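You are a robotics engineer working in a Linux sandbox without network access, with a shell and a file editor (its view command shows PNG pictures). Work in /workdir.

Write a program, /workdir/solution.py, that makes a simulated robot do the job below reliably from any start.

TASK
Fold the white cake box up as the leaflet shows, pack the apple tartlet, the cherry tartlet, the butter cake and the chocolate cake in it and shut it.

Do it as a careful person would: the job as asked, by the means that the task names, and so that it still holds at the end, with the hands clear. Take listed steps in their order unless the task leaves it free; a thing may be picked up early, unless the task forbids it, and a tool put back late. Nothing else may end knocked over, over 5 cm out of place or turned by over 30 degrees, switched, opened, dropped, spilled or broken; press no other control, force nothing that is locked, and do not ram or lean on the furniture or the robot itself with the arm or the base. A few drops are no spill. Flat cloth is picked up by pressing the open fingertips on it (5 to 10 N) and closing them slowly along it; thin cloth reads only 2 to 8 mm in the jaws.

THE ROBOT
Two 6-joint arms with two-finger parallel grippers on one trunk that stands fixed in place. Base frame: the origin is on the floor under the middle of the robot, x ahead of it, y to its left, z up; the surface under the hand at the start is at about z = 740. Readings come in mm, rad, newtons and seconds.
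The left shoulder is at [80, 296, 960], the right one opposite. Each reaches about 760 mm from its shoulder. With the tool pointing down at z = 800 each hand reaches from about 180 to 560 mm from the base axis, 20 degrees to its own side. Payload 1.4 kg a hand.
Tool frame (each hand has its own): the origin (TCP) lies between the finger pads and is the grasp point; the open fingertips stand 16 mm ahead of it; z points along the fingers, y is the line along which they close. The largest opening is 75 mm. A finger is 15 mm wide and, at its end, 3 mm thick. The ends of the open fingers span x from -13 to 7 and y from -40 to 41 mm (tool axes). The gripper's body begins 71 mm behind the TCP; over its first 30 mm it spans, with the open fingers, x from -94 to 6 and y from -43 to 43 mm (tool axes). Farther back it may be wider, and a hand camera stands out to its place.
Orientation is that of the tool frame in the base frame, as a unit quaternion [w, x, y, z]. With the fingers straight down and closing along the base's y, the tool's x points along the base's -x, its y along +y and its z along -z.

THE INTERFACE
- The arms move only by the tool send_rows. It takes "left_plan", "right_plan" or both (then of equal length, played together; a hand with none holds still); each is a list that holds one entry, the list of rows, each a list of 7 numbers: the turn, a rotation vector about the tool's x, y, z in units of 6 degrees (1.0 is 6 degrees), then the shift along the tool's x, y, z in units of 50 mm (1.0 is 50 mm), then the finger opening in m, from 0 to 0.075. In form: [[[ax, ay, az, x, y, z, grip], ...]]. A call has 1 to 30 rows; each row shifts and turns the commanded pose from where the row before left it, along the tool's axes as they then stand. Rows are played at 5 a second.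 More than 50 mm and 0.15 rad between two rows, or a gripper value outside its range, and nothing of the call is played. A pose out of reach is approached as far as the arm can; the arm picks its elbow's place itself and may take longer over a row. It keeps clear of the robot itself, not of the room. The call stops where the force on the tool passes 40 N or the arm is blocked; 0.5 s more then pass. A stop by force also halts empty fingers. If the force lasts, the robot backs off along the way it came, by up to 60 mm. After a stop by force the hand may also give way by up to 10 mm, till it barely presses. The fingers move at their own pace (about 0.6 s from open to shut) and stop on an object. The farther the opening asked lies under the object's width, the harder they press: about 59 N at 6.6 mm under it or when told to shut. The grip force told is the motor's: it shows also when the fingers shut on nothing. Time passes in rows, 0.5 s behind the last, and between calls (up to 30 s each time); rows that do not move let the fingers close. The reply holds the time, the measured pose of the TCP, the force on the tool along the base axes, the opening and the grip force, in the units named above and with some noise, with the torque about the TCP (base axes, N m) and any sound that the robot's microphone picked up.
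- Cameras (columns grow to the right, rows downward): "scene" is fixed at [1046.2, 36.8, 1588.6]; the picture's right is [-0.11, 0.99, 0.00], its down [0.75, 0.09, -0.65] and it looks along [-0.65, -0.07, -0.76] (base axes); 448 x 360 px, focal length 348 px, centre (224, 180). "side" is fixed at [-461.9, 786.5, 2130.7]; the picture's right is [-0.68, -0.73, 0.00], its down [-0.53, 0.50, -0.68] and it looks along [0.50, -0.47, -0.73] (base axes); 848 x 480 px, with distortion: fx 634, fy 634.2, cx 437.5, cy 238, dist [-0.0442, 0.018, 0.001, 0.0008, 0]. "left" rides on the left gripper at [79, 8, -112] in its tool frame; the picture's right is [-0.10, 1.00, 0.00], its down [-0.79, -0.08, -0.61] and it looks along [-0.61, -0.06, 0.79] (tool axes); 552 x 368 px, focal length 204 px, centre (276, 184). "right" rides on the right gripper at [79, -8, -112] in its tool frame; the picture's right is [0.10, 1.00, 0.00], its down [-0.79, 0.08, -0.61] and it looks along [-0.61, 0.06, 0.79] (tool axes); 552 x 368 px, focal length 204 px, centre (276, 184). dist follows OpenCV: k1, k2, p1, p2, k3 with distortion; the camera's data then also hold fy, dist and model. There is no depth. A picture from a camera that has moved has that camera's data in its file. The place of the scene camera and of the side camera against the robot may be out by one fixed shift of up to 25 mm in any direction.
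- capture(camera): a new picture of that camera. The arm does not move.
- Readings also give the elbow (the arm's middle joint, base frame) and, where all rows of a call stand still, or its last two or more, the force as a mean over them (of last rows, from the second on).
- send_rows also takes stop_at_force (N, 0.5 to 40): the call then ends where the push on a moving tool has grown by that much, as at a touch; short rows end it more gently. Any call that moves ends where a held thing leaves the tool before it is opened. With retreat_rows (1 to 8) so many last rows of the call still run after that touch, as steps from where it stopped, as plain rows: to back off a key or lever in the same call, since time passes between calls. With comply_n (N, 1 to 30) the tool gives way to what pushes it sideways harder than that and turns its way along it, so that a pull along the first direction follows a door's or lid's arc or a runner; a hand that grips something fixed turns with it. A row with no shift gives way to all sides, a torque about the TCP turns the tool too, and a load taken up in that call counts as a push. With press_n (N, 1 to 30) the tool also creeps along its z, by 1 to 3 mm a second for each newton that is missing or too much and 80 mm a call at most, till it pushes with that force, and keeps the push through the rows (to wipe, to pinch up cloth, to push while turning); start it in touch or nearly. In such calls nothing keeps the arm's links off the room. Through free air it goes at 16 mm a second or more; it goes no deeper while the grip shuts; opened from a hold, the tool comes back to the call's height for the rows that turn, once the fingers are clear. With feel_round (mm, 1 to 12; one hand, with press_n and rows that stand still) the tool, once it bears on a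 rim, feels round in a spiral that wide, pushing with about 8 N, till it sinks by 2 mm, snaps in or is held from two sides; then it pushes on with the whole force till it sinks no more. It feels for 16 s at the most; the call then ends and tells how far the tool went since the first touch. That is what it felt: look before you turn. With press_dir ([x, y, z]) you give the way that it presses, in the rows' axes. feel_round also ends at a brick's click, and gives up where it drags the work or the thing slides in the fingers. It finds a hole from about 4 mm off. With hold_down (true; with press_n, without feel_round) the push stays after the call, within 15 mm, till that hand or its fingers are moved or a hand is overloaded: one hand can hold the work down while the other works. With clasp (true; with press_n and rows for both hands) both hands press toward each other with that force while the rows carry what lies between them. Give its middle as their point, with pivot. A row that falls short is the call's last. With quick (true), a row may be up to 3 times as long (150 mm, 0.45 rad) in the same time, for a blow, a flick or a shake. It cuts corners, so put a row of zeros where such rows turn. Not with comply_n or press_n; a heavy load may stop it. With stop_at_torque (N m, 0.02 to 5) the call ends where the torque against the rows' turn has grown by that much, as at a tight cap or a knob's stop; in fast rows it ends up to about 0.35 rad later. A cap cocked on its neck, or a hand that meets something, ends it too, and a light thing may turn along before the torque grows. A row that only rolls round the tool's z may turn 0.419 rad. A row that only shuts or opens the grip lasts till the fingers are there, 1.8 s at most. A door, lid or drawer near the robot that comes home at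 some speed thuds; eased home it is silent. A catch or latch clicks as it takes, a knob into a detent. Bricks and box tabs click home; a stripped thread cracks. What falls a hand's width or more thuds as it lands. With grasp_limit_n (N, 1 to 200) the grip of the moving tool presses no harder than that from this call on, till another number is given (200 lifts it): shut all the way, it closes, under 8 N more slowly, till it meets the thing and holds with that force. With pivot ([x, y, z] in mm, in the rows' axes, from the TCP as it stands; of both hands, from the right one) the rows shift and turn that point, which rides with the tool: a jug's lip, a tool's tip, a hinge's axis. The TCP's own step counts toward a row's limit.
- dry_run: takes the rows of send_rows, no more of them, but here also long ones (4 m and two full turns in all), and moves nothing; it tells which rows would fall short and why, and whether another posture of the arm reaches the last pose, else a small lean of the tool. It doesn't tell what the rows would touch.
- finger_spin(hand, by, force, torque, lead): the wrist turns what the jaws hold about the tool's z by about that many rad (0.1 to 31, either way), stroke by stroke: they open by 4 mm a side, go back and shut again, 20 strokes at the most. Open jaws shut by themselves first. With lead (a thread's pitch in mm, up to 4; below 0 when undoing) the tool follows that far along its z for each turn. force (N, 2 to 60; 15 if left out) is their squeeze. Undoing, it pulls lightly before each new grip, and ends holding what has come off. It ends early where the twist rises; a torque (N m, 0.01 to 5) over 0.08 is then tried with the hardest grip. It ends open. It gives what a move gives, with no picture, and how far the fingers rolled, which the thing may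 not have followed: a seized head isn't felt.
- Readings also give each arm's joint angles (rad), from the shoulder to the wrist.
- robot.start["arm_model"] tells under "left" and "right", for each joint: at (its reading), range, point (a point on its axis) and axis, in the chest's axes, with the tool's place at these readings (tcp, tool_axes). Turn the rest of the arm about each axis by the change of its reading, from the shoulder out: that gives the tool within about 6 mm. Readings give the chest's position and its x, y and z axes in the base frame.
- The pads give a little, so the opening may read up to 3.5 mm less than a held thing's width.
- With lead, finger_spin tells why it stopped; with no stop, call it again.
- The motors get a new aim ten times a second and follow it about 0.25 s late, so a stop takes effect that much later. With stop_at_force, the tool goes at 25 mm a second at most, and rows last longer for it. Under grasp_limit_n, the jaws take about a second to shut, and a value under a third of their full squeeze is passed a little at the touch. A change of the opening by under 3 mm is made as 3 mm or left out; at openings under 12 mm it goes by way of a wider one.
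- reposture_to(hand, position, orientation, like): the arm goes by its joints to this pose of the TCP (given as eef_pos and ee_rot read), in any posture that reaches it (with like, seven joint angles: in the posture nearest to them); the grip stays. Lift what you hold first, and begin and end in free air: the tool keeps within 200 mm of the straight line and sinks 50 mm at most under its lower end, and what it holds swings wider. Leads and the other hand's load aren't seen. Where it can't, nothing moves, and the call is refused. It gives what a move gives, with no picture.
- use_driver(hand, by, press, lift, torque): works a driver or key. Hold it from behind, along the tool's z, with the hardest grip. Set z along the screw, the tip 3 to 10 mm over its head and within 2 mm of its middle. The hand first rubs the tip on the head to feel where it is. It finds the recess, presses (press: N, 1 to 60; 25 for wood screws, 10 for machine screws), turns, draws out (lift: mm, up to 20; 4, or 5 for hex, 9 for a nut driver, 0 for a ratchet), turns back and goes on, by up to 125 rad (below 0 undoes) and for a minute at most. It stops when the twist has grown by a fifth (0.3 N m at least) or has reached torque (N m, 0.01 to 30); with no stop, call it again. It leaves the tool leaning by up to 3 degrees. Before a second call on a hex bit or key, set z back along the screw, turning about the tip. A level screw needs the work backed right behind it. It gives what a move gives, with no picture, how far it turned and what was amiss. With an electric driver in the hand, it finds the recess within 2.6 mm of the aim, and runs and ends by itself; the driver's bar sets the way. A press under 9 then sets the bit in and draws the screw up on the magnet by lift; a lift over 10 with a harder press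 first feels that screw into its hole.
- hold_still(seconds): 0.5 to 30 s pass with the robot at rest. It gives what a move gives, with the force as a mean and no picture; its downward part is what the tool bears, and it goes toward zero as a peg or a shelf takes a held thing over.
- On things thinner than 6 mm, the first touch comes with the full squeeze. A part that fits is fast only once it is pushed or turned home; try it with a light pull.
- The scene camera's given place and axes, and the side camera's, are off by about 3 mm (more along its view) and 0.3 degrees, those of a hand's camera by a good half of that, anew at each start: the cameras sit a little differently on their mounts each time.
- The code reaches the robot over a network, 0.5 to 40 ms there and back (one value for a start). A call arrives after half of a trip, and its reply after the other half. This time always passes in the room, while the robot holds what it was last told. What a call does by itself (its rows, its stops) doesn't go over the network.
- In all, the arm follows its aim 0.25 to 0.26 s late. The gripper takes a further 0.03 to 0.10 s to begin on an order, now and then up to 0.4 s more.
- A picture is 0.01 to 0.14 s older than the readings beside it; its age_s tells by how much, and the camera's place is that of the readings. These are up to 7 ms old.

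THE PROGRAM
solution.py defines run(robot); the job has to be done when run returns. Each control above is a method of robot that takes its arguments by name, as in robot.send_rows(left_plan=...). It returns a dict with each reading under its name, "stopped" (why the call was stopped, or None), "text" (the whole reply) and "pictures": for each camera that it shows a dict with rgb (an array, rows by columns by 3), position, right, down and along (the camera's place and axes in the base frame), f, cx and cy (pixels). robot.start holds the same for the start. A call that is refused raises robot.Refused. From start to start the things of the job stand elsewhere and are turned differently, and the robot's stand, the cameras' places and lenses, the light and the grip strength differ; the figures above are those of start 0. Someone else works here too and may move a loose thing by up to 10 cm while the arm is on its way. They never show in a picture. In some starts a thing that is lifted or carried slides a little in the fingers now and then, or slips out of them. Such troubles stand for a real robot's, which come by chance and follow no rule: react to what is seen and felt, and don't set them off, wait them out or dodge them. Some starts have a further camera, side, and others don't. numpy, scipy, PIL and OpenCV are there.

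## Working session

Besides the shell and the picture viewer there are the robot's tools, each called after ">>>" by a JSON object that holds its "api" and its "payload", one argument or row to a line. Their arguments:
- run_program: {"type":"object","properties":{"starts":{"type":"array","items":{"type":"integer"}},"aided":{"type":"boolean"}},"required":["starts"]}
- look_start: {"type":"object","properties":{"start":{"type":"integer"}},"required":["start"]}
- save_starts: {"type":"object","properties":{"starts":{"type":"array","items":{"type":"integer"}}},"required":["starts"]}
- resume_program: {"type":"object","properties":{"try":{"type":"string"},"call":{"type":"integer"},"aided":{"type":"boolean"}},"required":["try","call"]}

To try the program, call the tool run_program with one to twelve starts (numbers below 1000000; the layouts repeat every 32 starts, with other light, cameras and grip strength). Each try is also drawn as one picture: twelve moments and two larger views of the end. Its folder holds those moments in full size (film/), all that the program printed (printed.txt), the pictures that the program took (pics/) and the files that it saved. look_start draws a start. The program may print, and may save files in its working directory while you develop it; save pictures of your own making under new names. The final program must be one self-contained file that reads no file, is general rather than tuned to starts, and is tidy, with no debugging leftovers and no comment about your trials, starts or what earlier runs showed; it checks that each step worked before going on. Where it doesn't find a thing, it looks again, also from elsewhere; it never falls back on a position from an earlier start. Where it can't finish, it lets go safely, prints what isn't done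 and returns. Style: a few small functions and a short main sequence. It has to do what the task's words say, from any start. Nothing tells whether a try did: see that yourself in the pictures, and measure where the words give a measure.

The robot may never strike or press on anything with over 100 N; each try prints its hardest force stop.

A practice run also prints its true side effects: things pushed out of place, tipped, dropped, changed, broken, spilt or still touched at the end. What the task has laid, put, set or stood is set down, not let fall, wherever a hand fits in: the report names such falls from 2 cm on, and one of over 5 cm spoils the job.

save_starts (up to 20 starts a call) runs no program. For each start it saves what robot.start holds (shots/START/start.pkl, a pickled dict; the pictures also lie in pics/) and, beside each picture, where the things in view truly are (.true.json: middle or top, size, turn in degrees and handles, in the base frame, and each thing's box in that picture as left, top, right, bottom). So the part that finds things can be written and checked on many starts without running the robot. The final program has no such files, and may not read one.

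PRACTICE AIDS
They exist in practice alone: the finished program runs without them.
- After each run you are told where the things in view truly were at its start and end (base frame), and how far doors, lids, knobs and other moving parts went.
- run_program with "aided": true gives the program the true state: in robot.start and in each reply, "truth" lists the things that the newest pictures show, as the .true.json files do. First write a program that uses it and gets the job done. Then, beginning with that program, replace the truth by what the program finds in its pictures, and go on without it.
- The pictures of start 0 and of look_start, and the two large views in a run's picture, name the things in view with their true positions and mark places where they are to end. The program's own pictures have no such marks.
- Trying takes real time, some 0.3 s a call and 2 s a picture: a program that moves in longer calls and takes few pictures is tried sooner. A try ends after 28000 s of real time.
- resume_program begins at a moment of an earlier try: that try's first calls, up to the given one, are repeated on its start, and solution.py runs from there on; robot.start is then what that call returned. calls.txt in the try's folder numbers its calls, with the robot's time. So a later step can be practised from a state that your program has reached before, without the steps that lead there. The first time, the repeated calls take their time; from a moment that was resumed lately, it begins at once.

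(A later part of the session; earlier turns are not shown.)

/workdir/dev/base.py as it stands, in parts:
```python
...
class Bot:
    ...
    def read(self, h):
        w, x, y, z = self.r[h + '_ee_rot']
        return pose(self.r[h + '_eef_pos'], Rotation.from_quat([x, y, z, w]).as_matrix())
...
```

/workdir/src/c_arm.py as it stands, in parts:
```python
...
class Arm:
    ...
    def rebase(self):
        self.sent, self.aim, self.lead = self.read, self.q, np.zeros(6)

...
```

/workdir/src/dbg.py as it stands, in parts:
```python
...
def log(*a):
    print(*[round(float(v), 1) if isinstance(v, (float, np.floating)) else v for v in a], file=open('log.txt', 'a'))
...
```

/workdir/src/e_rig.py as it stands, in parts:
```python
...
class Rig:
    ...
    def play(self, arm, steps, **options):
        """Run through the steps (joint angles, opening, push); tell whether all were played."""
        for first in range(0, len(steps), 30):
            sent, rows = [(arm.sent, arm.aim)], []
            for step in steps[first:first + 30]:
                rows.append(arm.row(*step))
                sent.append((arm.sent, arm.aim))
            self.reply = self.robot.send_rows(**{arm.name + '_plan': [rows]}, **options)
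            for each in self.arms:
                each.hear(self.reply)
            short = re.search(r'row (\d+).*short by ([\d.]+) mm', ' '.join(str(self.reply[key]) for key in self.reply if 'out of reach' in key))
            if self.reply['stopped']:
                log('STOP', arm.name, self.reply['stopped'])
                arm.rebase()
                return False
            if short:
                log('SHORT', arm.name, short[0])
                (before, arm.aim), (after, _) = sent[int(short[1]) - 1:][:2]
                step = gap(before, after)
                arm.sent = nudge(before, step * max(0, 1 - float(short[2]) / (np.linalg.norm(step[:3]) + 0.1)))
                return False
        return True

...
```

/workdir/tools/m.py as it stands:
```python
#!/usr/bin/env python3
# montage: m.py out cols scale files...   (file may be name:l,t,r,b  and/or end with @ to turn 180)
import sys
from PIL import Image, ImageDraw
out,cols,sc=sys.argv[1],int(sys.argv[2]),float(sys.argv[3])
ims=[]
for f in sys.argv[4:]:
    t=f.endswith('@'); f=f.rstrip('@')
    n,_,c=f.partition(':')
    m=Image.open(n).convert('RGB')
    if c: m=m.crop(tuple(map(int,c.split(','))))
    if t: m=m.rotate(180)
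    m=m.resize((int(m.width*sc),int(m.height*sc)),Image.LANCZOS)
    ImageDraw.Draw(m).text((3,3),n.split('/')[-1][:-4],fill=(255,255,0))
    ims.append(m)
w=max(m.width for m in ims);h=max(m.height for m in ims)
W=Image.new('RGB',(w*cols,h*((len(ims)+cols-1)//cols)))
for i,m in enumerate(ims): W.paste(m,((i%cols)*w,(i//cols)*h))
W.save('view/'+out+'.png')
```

```bash
cd /workdir; cat src/d_vis.py src/dbg.py; for f in dev/g2.py dev/g3.py dev/g5.py dev/g6.py tools/b2.sh tools/dry.py tools/L; do echo "#### $f"; cat $f; done
```

```text
def camera_pose(pic):
    return pose(pic['position'], square([pic['right'], pic['down'], pic['along']]).T)
def pixels(pic, d):
    z = np.maximum(d[..., 2], 5.0)
    x, y = d[..., 0] / z, d[..., 1] / z
    if 'dist' in pic:
        k1, k2, p1, p2, k3 = pic['dist']
        r = np.minimum(x * x + y * y, 3.0)
        g = 1 + k1 * r + k2 * r * r + k3 * r ** 3
        x, y = x * g + 2 * p1 * x * y + p2 * (r + 2 * x * x), y * g + p1 * (r + 2 * y * y) + 2 * p2 * x * y
    return np.stack([pic['f'] * x + pic['cx'] - 0.5, pic.get('fy', pic['f']) * y + pic['cy'] - 0.5], -1)
def rim(outline, step=4.0):
    pts, outs = [], []
    P = np.array(outline, float)
    for a, b in zip(P, np.roll(P, -1, 0)):
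        n = int(np.linalg.norm(b - a) / step)
        for k in range(n):
            pts.append([*(a + (b - a) * (k + 0.5) / n), 0])
            outs.append([*((b - a) / np.linalg.norm(b - a)), 0])
    return np.array(pts), np.array(outs)
RIMS = {n: rim(p[3]) for n, p in PANELS.items()}
RIMS['floor'] = tuple(np.vstack(z) for z in zip(RIMS['floor'], *map(rim, SLOTS)))
def sample(img, uv):
    uv = uv.astype(np.float32)
    return cv2.remap(img, uv[..., 0], uv[..., 1], cv2.INTER_LINEAR, borderMode=cv2.BORDER_REPLICATE)
def silhouette(pic, V, angles):
    """Mask of the box seen by a camera; V takes box coordinates to the camera's."""
    mask = np.zeros(pic['rgb'].shape[:2], np.uint8)
    for name, T in panel_poses(np.eye(4), angles).items():
        for z in (-1.5, 0, 1.5):
            rings = [PANELS[name][3]] + (SLOTS if name == 'floor' else [])
            polys = [np.clip(pixels(pic, apply(V @ T, [(x, y, z) for x, y in r])), -2e4, 2e4) for r in rings]
            cv2.fillPoly(mask, [np.int32(p * 8) for p in polys], 255, shift=3)
    return mask
def outline_points(pic, V, angles):
    """Points of the panels' rims that lie on the box's silhouette: panel, place in it, outward direction in the picture."""
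    mask = silhouette(pic, V, angles)
    h, w = mask.shape
    found = []
    for name, T in panel_poses(np.eye(4), angles).items():
        P, along = RIMS[name]
        for z in (1.5, -1.5):
            Q = P + [0, 0, z]
            d = apply(V @ T, Q)
            uv = pixels(pic, d)
            t = pixels(pic, apply(V @ T, Q + along)) - uv
            t /= np.linalg.norm(t, axis=1)[:, None] + 1e-9
            n = np.c_[t[:, 1], -t[:, 0]]
            n *= np.sign(np.sum(n * (uv - pixels(pic, apply(V @ T, Q - np.cross(along, [0, 0, 1]) - [0, 0, 0.0]))), 1))[:, None]
            other = pixels(pic, apply(V @ T, P - [0, 0, z]))
            ok = (d[:, 2] > 30) & np.all((uv > 4) & (uv < [w - 5, h - 5]), 1) & (np.sum(n * (uv - other), 1) >= 0)
            ok &= sample(mask, (uv + 2.2 * n)[None])[0] < 60
            if ok.any():
                found.append((name, Q[ok], n[ok], z))
    return found
def find_edges(img, uv, n, reach):
    """Offset along each normal of the best step from white card to blue table, and whether there is one."""
    t = np.arange(-reach - 3, reach + 3.01, 0.5)
    c = sample(img, uv[:, None] + n[:, None] * t[None, :, None])
    inner, outer = c[:, :-12], c[:, 12:]
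    blue = lambda v: np.log((v[..., 2] + 8) / (v[..., 0] + 8))
    slope = c[:, 5:-7, 0] - c[:, 7:-5, 0]
    ok = (blue(outer) - blue(inner) > 0.15) & (inner[..., 0] > 1.15 * outer[..., 0]) & (outer[..., 2] > 0.25 * inner[..., 2]) & (inner[..., 2] > 0.75 * inner[..., 0]) & (inner[..., 0] > 60)
    score = np.where(ok, slope, 0) * (1 - 0.5 * (t[6:-6] / reach) ** 2)
    k = np.clip(score.argmax(1), 1, score.shape[1] - 2)
    i = np.arange(len(k))
    a, b, d = slope[i, k - 1], slope[i, k], slope[i, k + 1]
    fine = np.clip(0.25 * (a - d) / np.minimum(a - 2 * b + d, -1e-3), -0.5, 0.5)
    return t[6 + k] + fine, score[i, k] > 6
def fit_outline(pic, C, cover, angles, free, reaches):
    """Lay the model's outline on the picture's. C is the camera's pose in box coordinates, cover its covariance, free the spread of hinges to be measured."""
    img = cv2.GaussianBlur(pic['rgb'].astype(np.float32), (0, 0), 0.7)
    prior = np.diag(np.r_[np.zeros(6), 1 / np.square(list(free.values()))])
    prior[:6, :6] = np.linalg.inv(cover)
    x = np.zeros(len(prior))
    state = lambda x: (inv(nudge(C, x)), {**angles, **{n: angles.get(n, 0) + a for n, a in zip(free, x[6:])}})
    for reach in reaches:
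        pts = outline_points(pic, *state(x))
        if not pts: return None
        def where(x):
            V, a = state(x); Ts = panel_poses(np.eye(4), a)
            return np.vstack([pixels(pic, apply(V @ Ts[name], Q)) for name, Q, _, _ in pts])
        n = np.vstack([p[2] for p in pts]); uv = where(x)
        off, ok = find_edges(img, uv, n, reach)
        if ok.sum() < 20: return None
        J = np.stack([np.sum((where(x + 0.05 * e) - uv) * n, 1) / 0.05 for e in np.eye(len(x))], 1)
        dx = np.zeros(len(x))
        for k in range(8):
            w = 0.5 * ok / (1 + ((off - J @ dx) / max(0.6, reach / (2 + k))) ** 2)
            H = (J.T * w) @ J + prior
            dx = np.linalg.solve(H, (J.T * w) @ off - prior @ x)
        x = x + dx
    r = off - J @ dx
    return dict(x=x, angles=state(x)[1], cover=np.linalg.inv(H), good=int(np.sum(ok & (np.abs(r) < 1.2))), seen=int(ok.sum()), all=len(ok), r=r, ok=ok, uv=where(x))


import pickle
np.set_printoptions(precision=1, suppress=True, linewidth=190)
def log(*a):
    print(*[round(float(v), 1) if isinstance(v, (float, np.floating)) else v for v in a], file=open('log.txt', 'a'))
NAMES = {'front wall': 'front', 'wall top': 'top', 'inner wall': 'inner', 'back wall': 'back', 'lid flap': 'flap', 'right lid wing': 'right wing', 'left lid wing': 'left wing'}
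def true_angles(tr):
    return {NAMES.get(t['name'][15:], t['name'][15:]): t['now'] for t in tr or [] if 'now' in t}
def true_box(tr):
    for t in tr or []:
        if t['name'] == 'white cake box': return np.array([*t['centre'], t['yaw'], t['tilt']])
def brief(a):
    return ' '.join(''.join(w[0] for w in k.split()) + ('' if ' ' in k else k[1:3]) + f'={v:.1f}' for k, v in sorted(a.items()) if abs(v) > 1.6)
def record(rig, pic, C, S, free, fit):
    n = rig.robot.calls
    pickle.dump(dict(pic=pic, C=C, S=S, free=free, angles=dict(rig.angles), truth=rig.truth, place=rig.place.copy()), open(f'look{n:03d}.pkl', 'wb'))
    ta = true_angles(rig.truth)
    log(f'  look{n}', *((fit['good'], fit['seen'], fit['all'], fit['x'][:6], ' '.join(f"{k}:{fit['angles'][k]:.1f}/{ta.get(k)}" for k in free)) if fit else ['none']))
def peek(rig, tag, arm, cam=None):
    rig.snap(cam or arm.name); B = inv(rig.box)
    a, c = apply(B @ arm.true(), TIP), apply(B @ arm.true(arm.aim), TIP)
    log(f' {rig.robot.calls}', tag, 'off', a - c, np.degrees(rotvec((B @ arm.true())[:3, :3] @ (B @ arm.true(arm.aim))[:3, :3].T)), 'F', B[:3, :3] @ arm.force, 'w', arm.width, rig.reply[arm.name + '_grip_force'],
        '|', true_box(rig.truth), brief(true_angles(rig.truth)), *rig.robot.heard); rig.robot.heard.clear()
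def save(rig, name):
    d = {k: v for k, v in rig.__dict__.items() if k not in ('robot', 'reply')}
    d['arms'] = [a.__dict__ for a in rig.arms]; d['holder'] = rig.holder and rig.holder.name
    d['calls'] = rig.robot.calls
    pickle.dump(d, open(name + '.pkl', 'wb'))
    log('SAVED', name, 'at call', rig.robot.calls)
class Count:
    def __init__(self, robot, n=0):
        self.r, self.calls, self.start, self.Refused = robot, n, robot.start, robot.Refused
        self.heard = []
    def __getattr__(self, k):
        def f(**kw):
            self.calls += 1
            r = getattr(self.r, k)(**kw)
            self.heard += [f'{key}={v}' for key, v in r.items() if not key.startswith(('left', 'right', 'chest')) and key not in ('t', 'text', 'pictures', 'truth', 'stops so far', 'stopped') and v]
            return r
        return f
def load(robot, f):
    d = pickle.load(open('/workdir/runs/' + f + '.pkl', 'rb'))
    rig = Rig.__new__(Rig)
    rig.__dict__.update(d)
    rig.robot = robot and Count(robot, d['calls'])
    rig.arms = []
    for a in d['arms']:
        arm = Arm.__new__(Arm); arm.__dict__.update(a); rig.arms.append(arm)
    rig.holder = {a.name: a for a in rig.arms}.get(d['holder'])
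    rig.reply = robot and robot.start; rig.__dict__.setdefault('force', 0)
    return rig
def true_things(rig, start):
    import json, glob
    th = {t['name']: t for f in glob.glob(f'/workdir/shots/{start % 32}/pics/*.true.json') for t in json.load(open(f))['things']}
    rig.place = np.array([*th['white cake box']['centre'][:2], th['white cake box']['yaw']])
    for pair in (('apple tartlet', 'cherry tartlet'), ('butter cake', 'chocolate cake')):
        a, b = (np.array(th[n]['centre'][:2]) for n in pair)
        for n in pair: rig.things[n] = block(on_table(*th[n]['centre'][:2], np.degrees(np.arctan2(*(b - a)[::-1]))), (-26, -26, 0), (26, 26, 28))
        rig.things[pair[0] + ' board'] = block(on_table(*(a + b) / 2, np.degrees(np.arctan2(*(b - a)[::-1]))), (-85, -45, 0), (85, 45, 8))
def cheat(rig, cam='scene'):
    rig.snap(cam); a = true_angles(rig.truth); rig.angles.update(a); log('  cheat', true_box(rig.truth), brief(a))

def begin(robot):
    """A rig placed by the true positions of the layout that the start's truth matches."""
    import json, glob
    rig = Rig(Count(robot))
    tb = true_box(robot.start['truth'])
    def dist(n):
        for f in glob.glob(f'/workdir/shots/{n}/pics/*.true.json'):
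            b = true_box(json.load(open(f))['things'])
            if b is not None: return np.abs(b - tb).sum()
    rig.layout = min(range(32), key=dist)
    true_things(rig, rig.layout)
    return rig
def why(rig, option, others=()):
    arm, out = option[0], {}
    for i, (T, width, scene) in enumerate(option[2]):
        q = arm.joints(T); fingers, body, hull = arm.balls(q, width, T); things = [*STAND, *rig.things.values()]
        sl = np.degrees(np.r_[np.minimum(q - arm.range[:, 0], arm.range[:, 1] - q), q[2] - 0.45])
        parts = {f'J{sl.argmin() + 1}': 2.5 * sl.min(), 'body-things': room(body, [TOP, *things]) - 5, 'body-box': room(body, scene[0]) - 5, 'fing-things': room(fingers, things) - 3, 'fing-box': 4 * room(fingers, scene[1]),
                 'fing-table': 4 * (min(fingers[:, 2] - fingers[:, 3]) - TABLE + 7), 'self': apart(body[:len(HAND)], body[len(HAND) + 4:]) + 10, 'stand': room(hull, STAND) - 10}
        if len(others): parts.update({'other': apart(hull, others) - 15})
        for k, v in parts.items():
            if v < out.get(k, (20,))[0]: out[k] = round(v), i
    return out
def whynot(rig, options, others=(), n=6):
    rows = [(o, why(rig, o, others)) for o in options]
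    rows.sort(key=lambda r: -min([v[0] for v in r[1].values()], default=20))
    for o, w in rows[:n]: print(o[0].name, round(o[1], 1), w)
    return [r[0] for r in rows]
#### dev/g2.py
SIDE_EDGES = [(134, y) for y in (0, 30, -30, 55, -55)]
def run(robot):
    rig = begin(robot)
    calibrate(rig); save(rig, 'cal')
    for side in ('left side', 'right side'):
        pry(rig, side, SIDE_EDGES, [(103, y) for y in (0, -35, 35)]); save(rig, 'pried' + side[0])
    for side in ('left side', 'right side'):
        bend(rig, side, SIDE_EDGES, [(x, y) for x in (-15, -40) for y in (0, -45, 45)], 158, 4.2); save(rig, 'bent' + side[0])
#### dev/g3.py
def run(robot):
    rig = load(robot, '024_start20/bentr')
    cheat(rig)
    for ear in ('right front ear', 'right back ear', 'left front ear', 'left back ear'):
        tuck(rig, ear); cheat(rig); save(rig, ear.replace(' ', '_'))
#### dev/g5.py
EARS = ('right front ear', 'right back ear', 'left front ear', 'left back ear')
def run(robot):
    rig = begin(robot)
    rig.angles = {'left side': 85, 'right side': 85, **{e: 91 for e in EARS}}
    tip_forward(rig); roll_over(rig)
#### dev/g6.py
def run(robot):
    rig = load(robot, '029_start20/raised')
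    roll_over(rig); cheat(rig); save(rig, 'locked')
#### tools/b2.sh
#!/bin/bash
cd /workdir; cat src/[a-h]_*.py src/dbg.py "$@" > solution.py; python3 -c "import solution"
#### tools/dry.py
"""Run solution.run without physics: python3 tools/dry.py [-v] layouts..."""
import sys, time, pickle, json, glob, os
os.environ['OMP_NUM_THREADS'] = os.environ['OPENBLAS_NUM_THREADS'] = '1'
sys.path.insert(0, '/workdir')
import numpy as np, solution as S
from multiprocessing import Pool
class Fake:
    Refused = Exception
    def __init__(self, n):
        self.start = pickle.load(open(f'/workdir/shots/{n}/start.pkl', 'rb'))
        self.start['truth'] = [t for f in glob.glob(f'/workdir/shots/{n}/pics/*.true.json') for t in json.load(open(f))['things']]
        self.t = 0
    def hold_still(self, seconds): self.t += seconds; return {}
def play(self, arm, steps, **o):
    self.robot.r.t += 0.2 * len(steps) + 0.5
    for q, g, p in steps: arm.aim = arm.q = q; arm.grip = g; arm.width = max(g, 2.2)
    arm.read = arm.chain(arm.q)[0]
    return True
S.Rig.play = play
S.Rig.look = lambda *a, **k: True
S.peek = S.cheat = S.save = lambda *a, **k: None
if hasattr(S, 'dry_setup'): S.dry_setup(S)
V = '-v' in sys.argv
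def one(n):
    out = []
    S.log = lambda *a: out.append(' '.join(str(round(float(v))) if isinstance(v, (float, np.floating)) else str(v) for v in a)) if str(a[0]).startswith('plan') else None
    r = Fake(n); t = time.time()
    try: S.run(r); end = 'ok'
    except S.Trouble as e: end = 'TROUBLE ' + str(e)
    return f'{n}: {end} sim {r.t:.0f}s cpu {time.time() - t:.0f}s' + (''.join('\n    ' + o for o in out) if V else '')
ns = [int(a) for a in sys.argv[1:] if a != '-v'] or range(32)
with Pool(2) as p:
    for line in p.imap(one, ns): print(line, flush=True)
#### tools/L
#!/bin/bash
# last run's log (or the one named)
d=${1:-$(ls /workdir/runs | tail -1)}; cut -c1-${2:-210} /workdir/runs/$d/log.txt; tail -3 /workdir/runs/$d/printed.txt 2>/dev/null
```

>>> {"api": "resume_program", "payload": {
  "try": "029_start20",
  "call": 200,
  "aided": true
}}

```text
start 20: the program crashed; ended at 502 s after 23 calls; force stops 0; side effects: cake box is still touched; cake box front is still touched; cake box inner is still touched; picture: runs/033_start20/film.png
truly, at the start (base frame, mm): white cake box middle [403.0, 38.0, 741.0], turned -104.0 degrees; apple tartlet middle [360.0, 291.0, 757.0], turned 1.0 degrees; white cake box inside top [405.0, 38.0, 743.0], turned -104.0 degrees; cherry tartlet middle [359.0, 377.0, 757.0], turned 41.0 degrees; butter cake middle [294.0, -331.0, 757.0], turned -6.0 degrees; chocolate cake middle [380.0, -324.0, 757.0], turned 34.0 degrees; white cake box right side middle [377.0, -69.0, 741.0], turned to 0.0 degrees (shut 90.0, open 0.0); white cake box right front ear middle [280.0, -44.0, 741.0], turned to -0.0 degrees (shut 90.0, open 0.0); white cake box left front ear middle [333.0, 169.0, 741.0], turned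 to -0.0 degrees (shut 90.0, open 0.0); white cake box right back ear middle [471.0, -92.0, 741.0], turned to 0.0 degrees (shut 90.0, open 0.0); white cake box front wall middle [308.0, 62.0, 741.0], turned to -0.0 degrees (shut 90.0, open 0.0); white cake box wall top middle [282.0, 68.0, 741.0], turned to -0.0 degrees (shut 90.0, open 0.0); white cake box inner wall middle [257.0, 75.0, 741.0], turned to 0.0 degrees (shut 90.0, open 0.0); white cake box left side middle [430.0, 145.0, 741.0], turned to 0.0 degrees (shut 90.0, open 0.0); white cake box back wall middle [498.0, 15.0, 741.0], turned to -0.0 degrees (shut 90.0, open 0.0); tartlet board middle [359.0, 334.0, 744.0], turned 1.0 degrees
truly, at the end (base frame, mm): white cake box middle [422.0, -6.0, 741.0], turned -70.0 degrees; apple tartlet middle [360.0, 291.0, 757.0], turned 1.0 degrees; white cake box inside top [424.0, -5.0, 743.0], turned -70.0 degrees; cherry tartlet middle [359.0, 377.0, 757.0], turned 41.0 degrees; butter cake middle [294.0, -331.0, 757.0], turned -6.0 degrees; chocolate cake middle [380.0, -324.0, 757.0], turned 34.0 degrees; white cake box right front ear middle [375.0, -84.0, 765.0], turned to 90.3 degrees (shut 90.0, open 0.0); white cake box inner wall middle [370.0, -24.0, 769.0], turned to 48.6 degrees (shut 90.0, open 0.0); white cake box front wall middle [352.0, -31.0, 765.0], turned to 88.8 degrees (shut 90.0, open 0.0); white cake box wall top middle [355.0, -30.0, 788.0], turned to 97.2 degrees (shut 90.0, open 0.0); white cake box back wall middle [514.0, 27.0, 742.0], turned to 0.0 degrees (shut 90.0, open 0.0); white cake box right back ear middle [508.0, -39.0, 765.0], turned to 92.1 degrees (shut 90.0, open 0.0); white cake box right side middle [451.0, -87.0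, 765.0], turned to 90.1 degrees (shut 90.0, open 0.0); white cake box left back ear middle [468.0, 74.0, 765.0], turned to 92.2 degrees (shut 90.0, open 0.0); white cake box left side middle [393.0, 76.0, 765.0], turned to 90.1 degrees (shut 90.0, open 0.0); white cake box left front ear middle [337.0, 24.0, 765.0], turned to 90.3 degrees (shut 90.0, open 0.0)
truly, parts that move: white cake box right side turns from 90 (shut) to 0 (open) degrees: 0 at the start, 0 to 90.1 on the way, 90.1 at the end; white cake box right front ear turns from 90 (shut) to 0 (open) degrees: -0 at the start, -0 to 100 on the way, 90.3 at the end; white cake box left front ear turns from 90 (shut) to 0 (open) degrees: -0 at the start, -0 to 93.3 on the way, 90.3 at the end; white cake box right back ear turns from 90 (shut) to 0 (open) degrees: 0 at the start, 0 to 92.1 on the way, 92.1 at the end; white cake box front wall turns from 90 (shut) to 0 (open) degrees: -0 at the start, -0 to 91 on the way, 88.8 at the end; white cake box wall top turns from 90 (shut) to 0 (open) degrees: -0 at the start, -0 to 97.2 on the way, 97.2 at the end; white cake box inner wall turns from 90 (shut) to 0 (open) degrees: 0 at the start, 0 to 48.6 on the way, 48.6 at the end; white cake box left side turns from 90 (shut) to 0 (open) degrees: 0 at the start, 0 to 90.8 on the way, 90.1 at the end
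Traceback (most recent call last):
  File "solution.py", line 1063, in run
    roll_over(rig); cheat(rig); save(rig, 'locked')
    ~~~~~~~~~^^^^^
  File "solution.py", line 960, in roll_over
    steer(rig, arm, [(pose([0, 13, top]) @ home, [0, 1, -8], 36)] * 2
    ~~~~~^^^^^^^^^^^^^^^^^^^^^^^^^^^^^^^^^^^^^^^^^^^^^^^^^^^^^^^^^^^^
  File "solution.py", line 779, in steer
    return rig.move(arm, [rig.box @ T for T in poses], *widths, push=np.array(pushes) @ rig.box[:3, :3].T)
           ~~~~~~~~^^^^^^^^^^^^^^^^^^^^^^^^^^^^^^^^^^^^^^^^^^^^^^^^^^^^^^^^^^^^^^^^^^^^^^^^^^^^^^^^^^^^^^^
  File "solution.py", line 510, in move
    raise Trouble(f'the {arm.name} arm was stopped')
<run_path>.Trouble: the right arm was stopped
```

```bash
cd /workdir; tools/L; cat runs/033_start20/calls.txt | tail -25; ls runs/033_start20/pics runs/033_start20/film
```

```text
plan move [387.   1. -81.] [420   0 -70]
plan move the box right 0.0 hold None
RESYNC right [-0.   0.2  1.4 -2.5 -0.6 -0.2]
  look204 141 151 259 [ 5.2  1.1 -0.1 -0.3 -0.4  0.4] right side:88.3/88.4
 207 pinched off [0.9 2.  0.2] [-0.1 -0.4 -0.2] F [-0.4 -0.5  0.9] w 2.2 50.2 | [389.  -7. 742. -81.   0.] fro=20.0 lbe=92.2 lfe=90.8 ls=80.4 rbe=92.1 rfe=90.3 rs=89.1
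  look210 180 196 285 [ 3.2  0.1 -0.6 -0.2 -0.4  0.3] 
 211 moved off [ 2.1 -1.6 -1.4] [-0.1 -0.  -0.1] F [ 0.2  1.2 -0.3] w 34.1 0.2 | [422.  -6. 742. -70.   0.] fro=19.9 lbe=92.2 lfe=90.8 ls=80.4 rbe=92.1 rfe=90.3 rs=88.8
plan roll the front wall over right 7.5 hold (10, 42)
  look215 54 66 216 [-1.6  0.6 -0.6 -0.3  0.3 -0.2] 
  look218 113 117 198 [-1.4 -1.1 -2.3  0.   0.1 -0.2] front:19.9/19.9
 219 behind off [ 0.1 -3.2 -2.1] [-0.4 -0.2 -0.5] F [1.  0.2 0.8] w 12.1 0.1 | [422.  -6. 741. -70.   0.] fro=19.9 lbe=92.2 lfe=90.8 ls=80.4 rbe=92.1 rfe=90.3 rs=88.8
 222 rolled off [-1.1  0.  -5.9] [0.7 0.2 0.7] F [-1.   2.8  4.3] w 48.6 1.4 | [422.  -6. 741. -70.   0.] fro=86.9 inn=30.0 lbe=92.2 lfe=91.0 ls=90.8 rbe=92.1 rfe=89.4 rs=89.6 top=92.3
STOP right stopped in row 10 (right hand): the held thing left the tool; the commanded pose is now the measured one
  File "solution.py", line 510, in move
    raise Trouble(f'the {arm.name} arm was stopped')
<run_path>.Trouble: the right arm was stopped
199 418.0 s send_rows
200 418.1 s capture
201 453.8 s send_rows
202 457.9 s send_rows
203 458.8 s send_rows
204 458.8 s capture
205 460.6 s send_rows
206 462.1 s send_rows
207 462.1 s capture
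208 463.5 s send_rows
209 465.4 s send_rows
210 465.4 s capture
211 465.4 s capture
212 472.8 s send_rows
213 479.4 s send_rows
214 480.1 s send_rows
215 480.2 s capture
216 483.4 s send_rows
217 487.3 s send_rows
218 487.3 s capture
219 487.4 s capture
220 493.9 s send_rows
221 499.2 s send_rows
222 499.2 s capture
223 502.1 s send_rows
runs/033_start20/film:
00_418s.png
01_418s.png
02_454s.png
03_454s.png
04_454s.png
05_454s.png
06_479s.png
07_479s.png
08_479s.png
09_479s.png
10_502s.png
11_502s.png

runs/033_start20/pics:
242_left.json
242_left.png
247_right.json
247_right.png
250_right.json
250_right.png
253_right.json
253_right.png
254_right.json
254_right.png
259_left.json
259_left.png
262_right.json
262_right.png
263_right.json
263_right.png
266_right.json
266_right.png
```

```bash
cd /workdir; python3 tools/m.py out 2 1.3 runs/033_start20/pics/263_right.png runs/033_start20/pics/266_right.png runs/033_start20/film/11_502s.png; python3 -c "
from PIL import Image; print(Image.open('runs/033_start20/film.png').size)"
```

```text
(1280, 1000)
```

View /workdir/view/out.png

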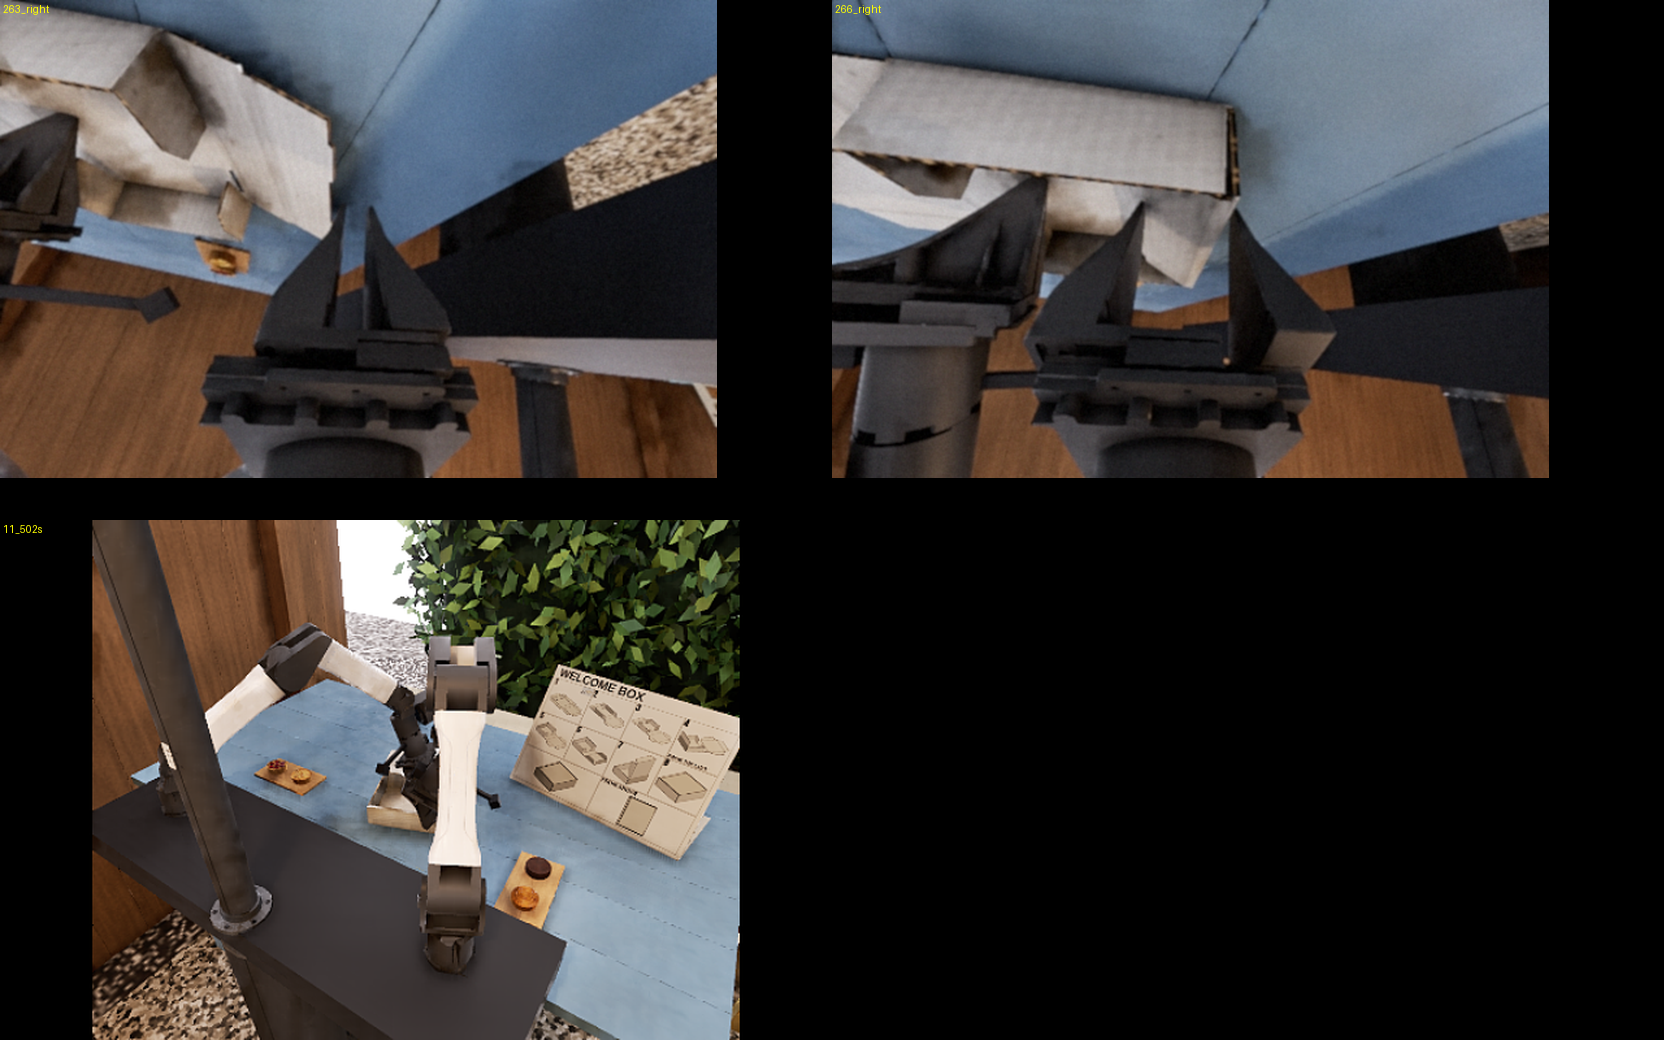

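```bash
cd /workdir; python3 - <<'E'
import re
s=open('src/e_rig.py').read()
s=s.replace("""                log('STOP', arm.name, self.reply['stopped'])
                arm.rebase()
                return False
""","""                log('STOP', arm.name, self.reply['stopped'])
                arm.rebase()
                lost = re.search(r'row (\\d+).*left the tool', self.reply['stopped'])
                return bool(lost) and self.play(arm, steps[first + int(lost[1]) - 1:], **options)
""")
open('src/e_rig.py','w').write(s)
E
tools/b2.sh dev/g6.py
```

```text
(no output)
```

>>> {"api": "resume_program", "payload": {
  "try": "029_start20",
  "call": 200,
  "aided": true
}}

```text
start 20: the program ran to its end; ended at 515 s after 42 calls; force stops 0; side effects: none; picture: runs/034_start20/film.png
truly, at the start (base frame, mm): white cake box middle [403.0, 38.0, 741.0], turned -104.0 degrees; apple tartlet middle [360.0, 291.0, 757.0], turned 1.0 degrees; white cake box inside top [405.0, 38.0, 743.0], turned -104.0 degrees; cherry tartlet middle [359.0, 377.0, 757.0], turned 41.0 degrees; butter cake middle [294.0, -331.0, 757.0], turned -6.0 degrees; chocolate cake middle [380.0, -324.0, 757.0], turned 34.0 degrees; white cake box right side middle [377.0, -69.0, 741.0], turned to 0.0 degrees (shut 90.0, open 0.0); white cake box right front ear middle [280.0, -44.0, 741.0], turned to -0.0 degrees (shut 90.0, open 0.0); white cake box left front ear middle [333.0, 169.0, 741.0], turned to -0.0 degrees (shut 90.0, open 0.0); white cake box right back ear middle [471.0, -92.0, 741.0], turned to 0.0 degrees (shut 90.0, open 0.0); white cake box front wall middle [308.0, 62.0, 741.0], turned to -0.0 degrees (shut 90.0, open 0.0); white cake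 box wall top middle [282.0, 68.0, 741.0], turned to -0.0 degrees (shut 90.0, open 0.0); white cake box inner wall middle [257.0, 75.0, 741.0], turned to 0.0 degrees (shut 90.0, open 0.0); white cake box left side middle [430.0, 145.0, 741.0], turned to 0.0 degrees (shut 90.0, open 0.0); white cake box back wall middle [498.0, 15.0, 741.0], turned to -0.0 degrees (shut 90.0, open 0.0); tartlet board middle [359.0, 334.0, 744.0], turned 1.0 degrees
truly, at the end (base frame, mm): white cake box middle [426.0, -7.0, 742.0], turned -70.0 degrees; apple tartlet middle [360.0, 291.0, 757.0], turned 1.0 degrees; white cake box inside top [427.0, -6.0, 743.0], turned -70.0 degrees; cherry tartlet middle [359.0, 377.0, 757.0], turned 41.0 degrees; butter cake middle [294.0, -331.0, 757.0], turned -6.0 degrees; chocolate cake middle [380.0, -324.0, 757.0], turned 34.0 degrees; white cake box right front ear middle [379.0, -85.0, 766.0], turned to 89.6 degrees (shut 90.0, open 0.0); white cake box back wall middle [518.0, 26.0, 742.0], turned to -0.2 degrees (shut 90.0, open 0.0); white cake box right back ear middle [512.0, -40.0, 766.0], turned to 91.8 degrees (shut 90.0, open 0.0); white cake box left back ear middle [471.0, 74.0, 766.0], turned to 92.0 degrees (shut 90.0, open 0.0); white cake box wall top middle [359.0, -31.0, 789.0], turned to 76.7 degrees (shut 90.0, open 0.0); white cake box inner wall middle [362.0, -30.0, 767.0], turned to 102.2 degrees (shut 90.0, open 0.0); white cake box front wall middle [356.0, -32.0, 765.0], turned to 89.6 degrees (shut 90.0, open 0.0); white cake box right side middle [455.0, -89.0, 765.0], turned to 88.8 degrees (shut 90.0, open 0.0); white cake box left side middle [396.0, 75.0, 765.0], turned to 88.6 degrees (shut 90.0, open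 0.0); white cake box left front ear middle [339.0, 23.0, 766.0], turned to 89.6 degrees (shut 90.0, open 0.0)
truly, parts that move: white cake box right side turns from 90 (shut) to 0 (open) degrees: 0 at the start, 0 to 90.1 on the way, 88.8 at the end; white cake box right front ear turns from 90 (shut) to 0 (open) degrees: -0 at the start, -0 to 99.9 on the way, 89.6 at the end; white cake box left front ear turns from 90 (shut) to 0 (open) degrees: -0 at the start, -0 to 93.3 on the way, 89.6 at the end; white cake box right back ear turns from 90 (shut) to 0 (open) degrees: 0 at the start, 0 to 92.1 on the way, 91.8 at the end; white cake box front wall turns from 90 (shut) to 0 (open) degrees: -0 at the start, -0 to 91 on the way, 89.6 at the end; white cake box wall top turns from 90 (shut) to 0 (open) degrees: -0 at the start, -0 to 97.1 on the way, 76.7 at the end; white cake box inner wall turns from 90 (shut) to 0 (open) degrees: 0 at the start, 0 to 108.5 on the way, 102.2 at the end; white cake box left side turns from 90 (shut) to 0 (open) degrees: 0 at the start, 0 to 90.7 on the way, 88.6 at the end
```

```bash
cd /workdir; tools/L | tail -16
```

```text
 219 behind off [ 0.8 -3.3 -2. ] [-0.3 -0.1  0.2] F [-0.2 -0.6 -0.1] w 12.1 0.1 | [423.  -5. 741. -70.   0.] fro=20.0 lbe=92.2 lfe=90.8 ls=80.4 rbe=92.1 rfe=90.3 rs=88.8
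 222 rolled off [-1.1  0.2 -6.2] [0.7 0.1 1.3] F [-1.4  3.9  4.8] w 48.6 1.5 | [423.  -5. 741. -70.   0.] fro=86.9 inn=30.0 lbe=92.2 lfe=90.9 ls=90.7 rbe=92.1 rfe=89.4 rs=89.6 top=92.3
STOP right stopped in row 10 (right hand): the held thing left the tool; the commanded pose is now the measured one
 225 down off [ 2.1  0.5 -2.6] [ 0.4 -0.6  0.2] F [ 0.5 -2.7  2.8] w 36.3 2.5 | [423.  -6. 741. -70.   0.] fro=88.4 inn=49.4 lbe=92.2 lfe=89.6 ls=90.0 rbe=92.1 rfe=89.6 rs=90.1 top=97.0 stopped in row 10 (right
SAVED down at call 225
STOP right stopped in row 4 (right hand): the held thing left the tool; the commanded pose is now the measured one
 228 squeezed 20 off [-0.4 10.7 -0.2] [ 2.6 -0.   0.3] F [ 0.2 -0.5 -0.5] w 18.3 2.1 | [433.  -1. 742. -69.   0.] fro=88.8 inn=92.8 lbe=92.0 lfe=89.5 ls=88.4 rbe=91.9 rfe=89.5 rs=89.4 top=76.1 stopped in row 4 
 230 squeezed 16 off [-0.3 13.   0.5] [ 2.7 -0.   0.3] F [ 0.3  1.6 -0.3] w 16.9 7.8 | [433.  -1. 742. -69.   0.] fro=88.9 inn=94.6 lbe=92.0 lfe=89.5 ls=88.4 rbe=91.8 rfe=89.5 rs=89.4 top=75.3
STOP right stopped in row 2 (right hand): the held thing left the tool; the commanded pose is now the measured one
 233 squeezed 12 off [ 0.6 11.3  0.5] [ 2.4 -0.1  0.3] F [-0.1  2.7 -1.7] w 11.2 7.0 | [433.  -2. 742. -69.   0.] fro=89.7 inn=107.1 lbe=92.0 lfe=89.6 ls=88.3 rbe=91.8 rfe=89.6 rs=89.4 top=69.9 stopped in row 2
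 235 squeezed 6 off [ 0.9  9.3 -0.4] [ 2.3 -0.1 -0.1] F [ 0.2  1.3 -0.3] w 9.9 28.3 | [431.  -3. 742. -70.   0.] fro=89.8 inn=108.5 lbe=92.0 lfe=89.6 ls=88.3 rbe=91.8 rfe=89.6 rs=89.4 top=69.8
 237 squeezed 0 off [ 2.1  8.  -0.5] [ 1.9 -0.2 -0.4] F [-0.6  0.7 -0.4] w 8.8 43.6 | [430.  -4. 743. -70.   1.] fro=89.7 inn=105.0 lbe=92.0 lfe=89.6 ls=88.6 rbe=91.8 rfe=89.6 rs=88.8 top=75.3
 239 held off [ 2.1  8.  -0.5] [ 1.9 -0.2 -0.4] F [-0.6  0.7 -0.4] w 8.8 43.6 | [430.  -4. 743. -70.   1.] fro=89.7 inn=104.9 lbe=92.0 lfe=89.6 ls=88.6 rbe=91.8 rfe=89.6 rs=88.8 top=75.5
 241 locked off [-0.  -1.2 -0.4] [-0.1 -0.1  0.2] F [-0.1  0.8 -1.6] w 23.8 0.0 | [426.  -7. 742. -70.   0.] fro=89.6 inn=102.2 lbe=92.0 lfe=89.6 ls=88.6 rbe=91.8 rfe=89.6 rs=88.8 top=76.7
  cheat [426.  -7. 742. -70.   0.] fro=89.6 inn=102.2 lbe=92.0 lfe=89.6 ls=88.6 rbe=91.8 rfe=89.6 rs=88.8 top=76.7
SAVED locked at call 242
```

```bash
cd /workdir; tail -12 runs/034_start20/log.txt | cut -c1-20,180-600; ls runs/034_start20/pics | tail -14; cat runs/034_start20/printed.txt | tail
```

```text
SAVED down at call 2
STOP right stopped i
 228 squeezed 20 off89.4 top=76.1 stopped in row 4 (right hand)=the held thing left the tool; the commanded pose is now the measured one
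 230 squeezed 16 off89.4 top=75.3
STOP right stopped i
 233 squeezed 12 off=89.4 top=69.9 stopped in row 2 (right hand)=the held thing left the tool; the commanded pose is now the measured one
 235 squeezed 6 off 89.4 top=69.8
 237 squeezed 0 off 88.8 top=75.3
 239 held off [ 2.1 op=75.5
 241 locked off [-0. top=76.7
  cheat [426.  -7. 7
SAVED locked at call
275_right.json
275_right.png
278_right.json
278_right.png
280_right.json
280_right.png
282_right.json
282_right.png
284_right.json
284_right.png
286_right.json
286_right.png
287_scene.json
287_scene.png
```

```bash
cd /workdir; P=runs/034_start20/pics; python3 tools/m.py out 3 2 $P/269_right.png:100,40,420,260 $P/272_right.png:100,40,420,260 $P/275_right.png:100,40,420,260 $P/278_right.png:100,40,420,260 $P/282_right.png:100,40,420,260 $P/286_right.png:100,40,420,260; ls $P | head -40 | tr '\n' ' '
```

```text
242_left.json 242_left.png 247_right.json 247_right.png 250_right.json 250_right.png 253_right.json 253_right.png 254_right.json 254_right.png 259_left.json 259_left.png 262_right.json 262_right.png 263_right.json 263_right.png 266_right.json 266_right.png 269_right.json 269_right.png 273_right.json 273_right.png 275_right.json 275_right.png 278_right.json 278_right.png 280_right.json 280_right.png 282_right.json 282_right.png 284_right.json 284_right.png 286_right.json 286_right.png 287_scene.json 287_scene.png Traceback (most recent call last):
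  File "/workdir/tools/m.py", line 10, in <module>
    m=Image.open(n).convert('RGB')
      ~~~~~~~~~~^^^
    fp = builtins.open(filename, "rb")
FileNotFoundError: [Errno 2] No such file or directory: 'runs/034_start20/pics/272_right.png'
```

View /workdir/view/out.png

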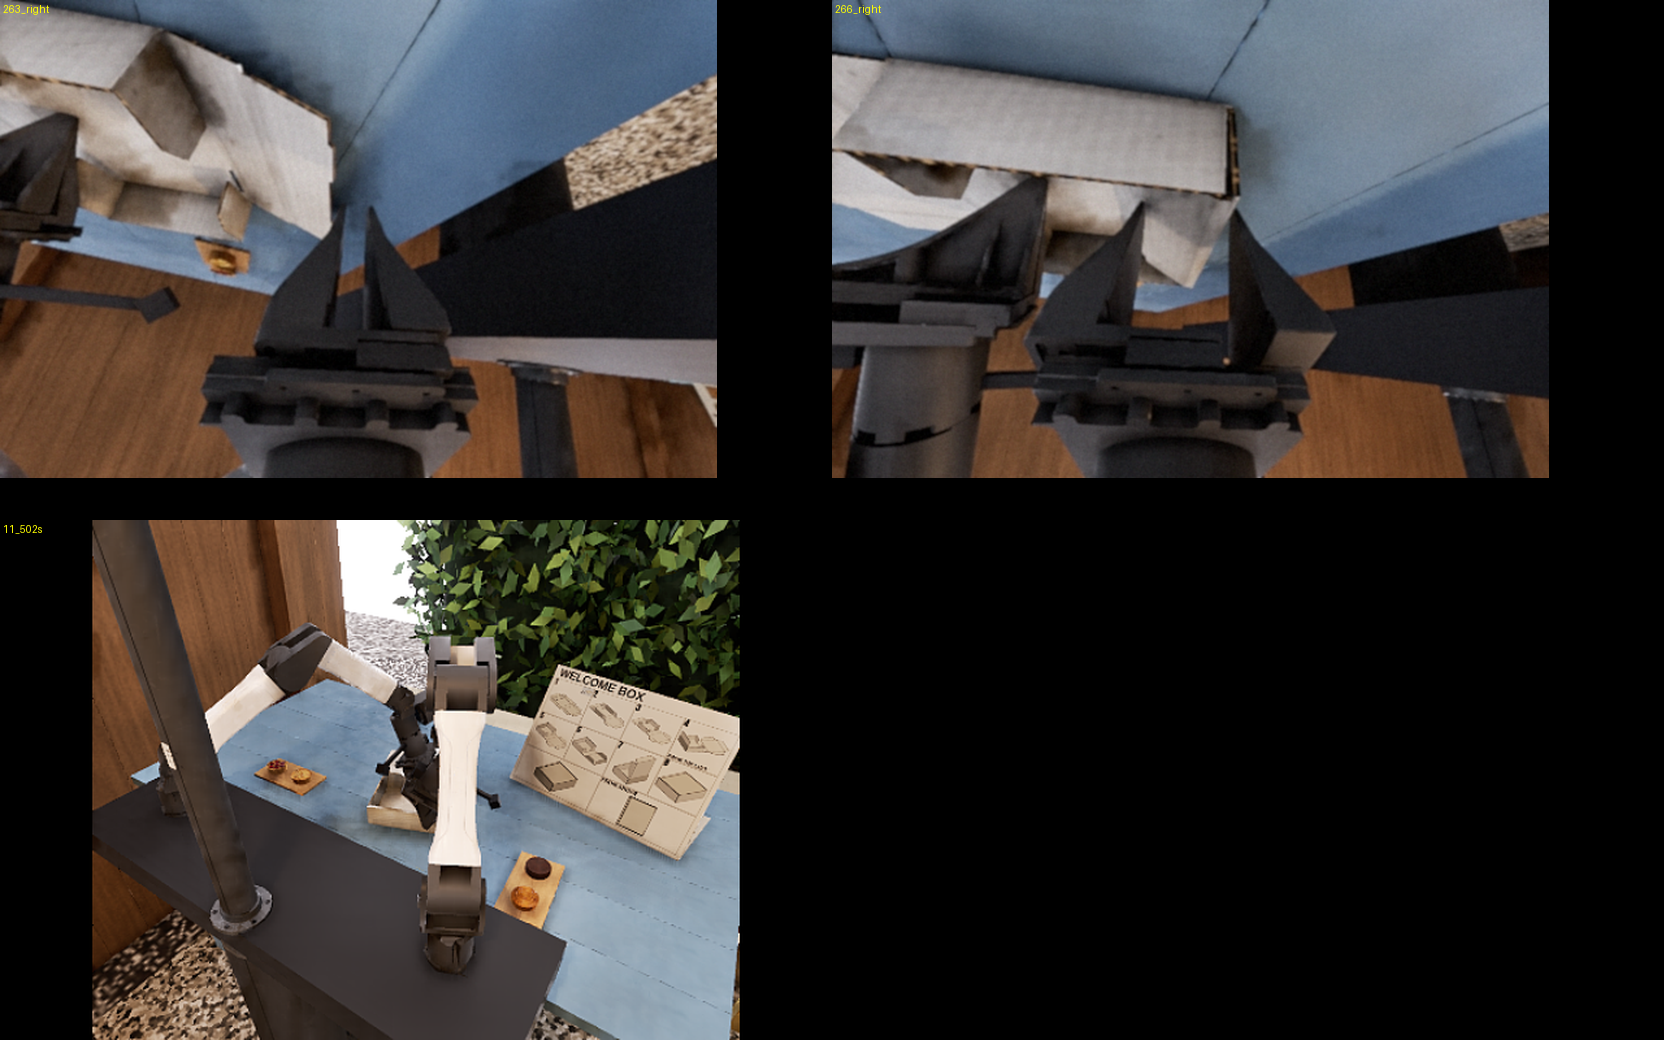

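```bash
cd /workdir; P=runs/034_start20/pics; python3 tools/m.py out 3 1.6 $P/269_right.png:100,40,420,260 $P/273_right.png:100,40,420,260 $P/278_right.png:100,40,420,260 $P/282_right.png:100,40,420,260 $P/286_right.png:100,40,420,260 $P/287_scene.png:100,60,380,280
```

```text
(no output)
```

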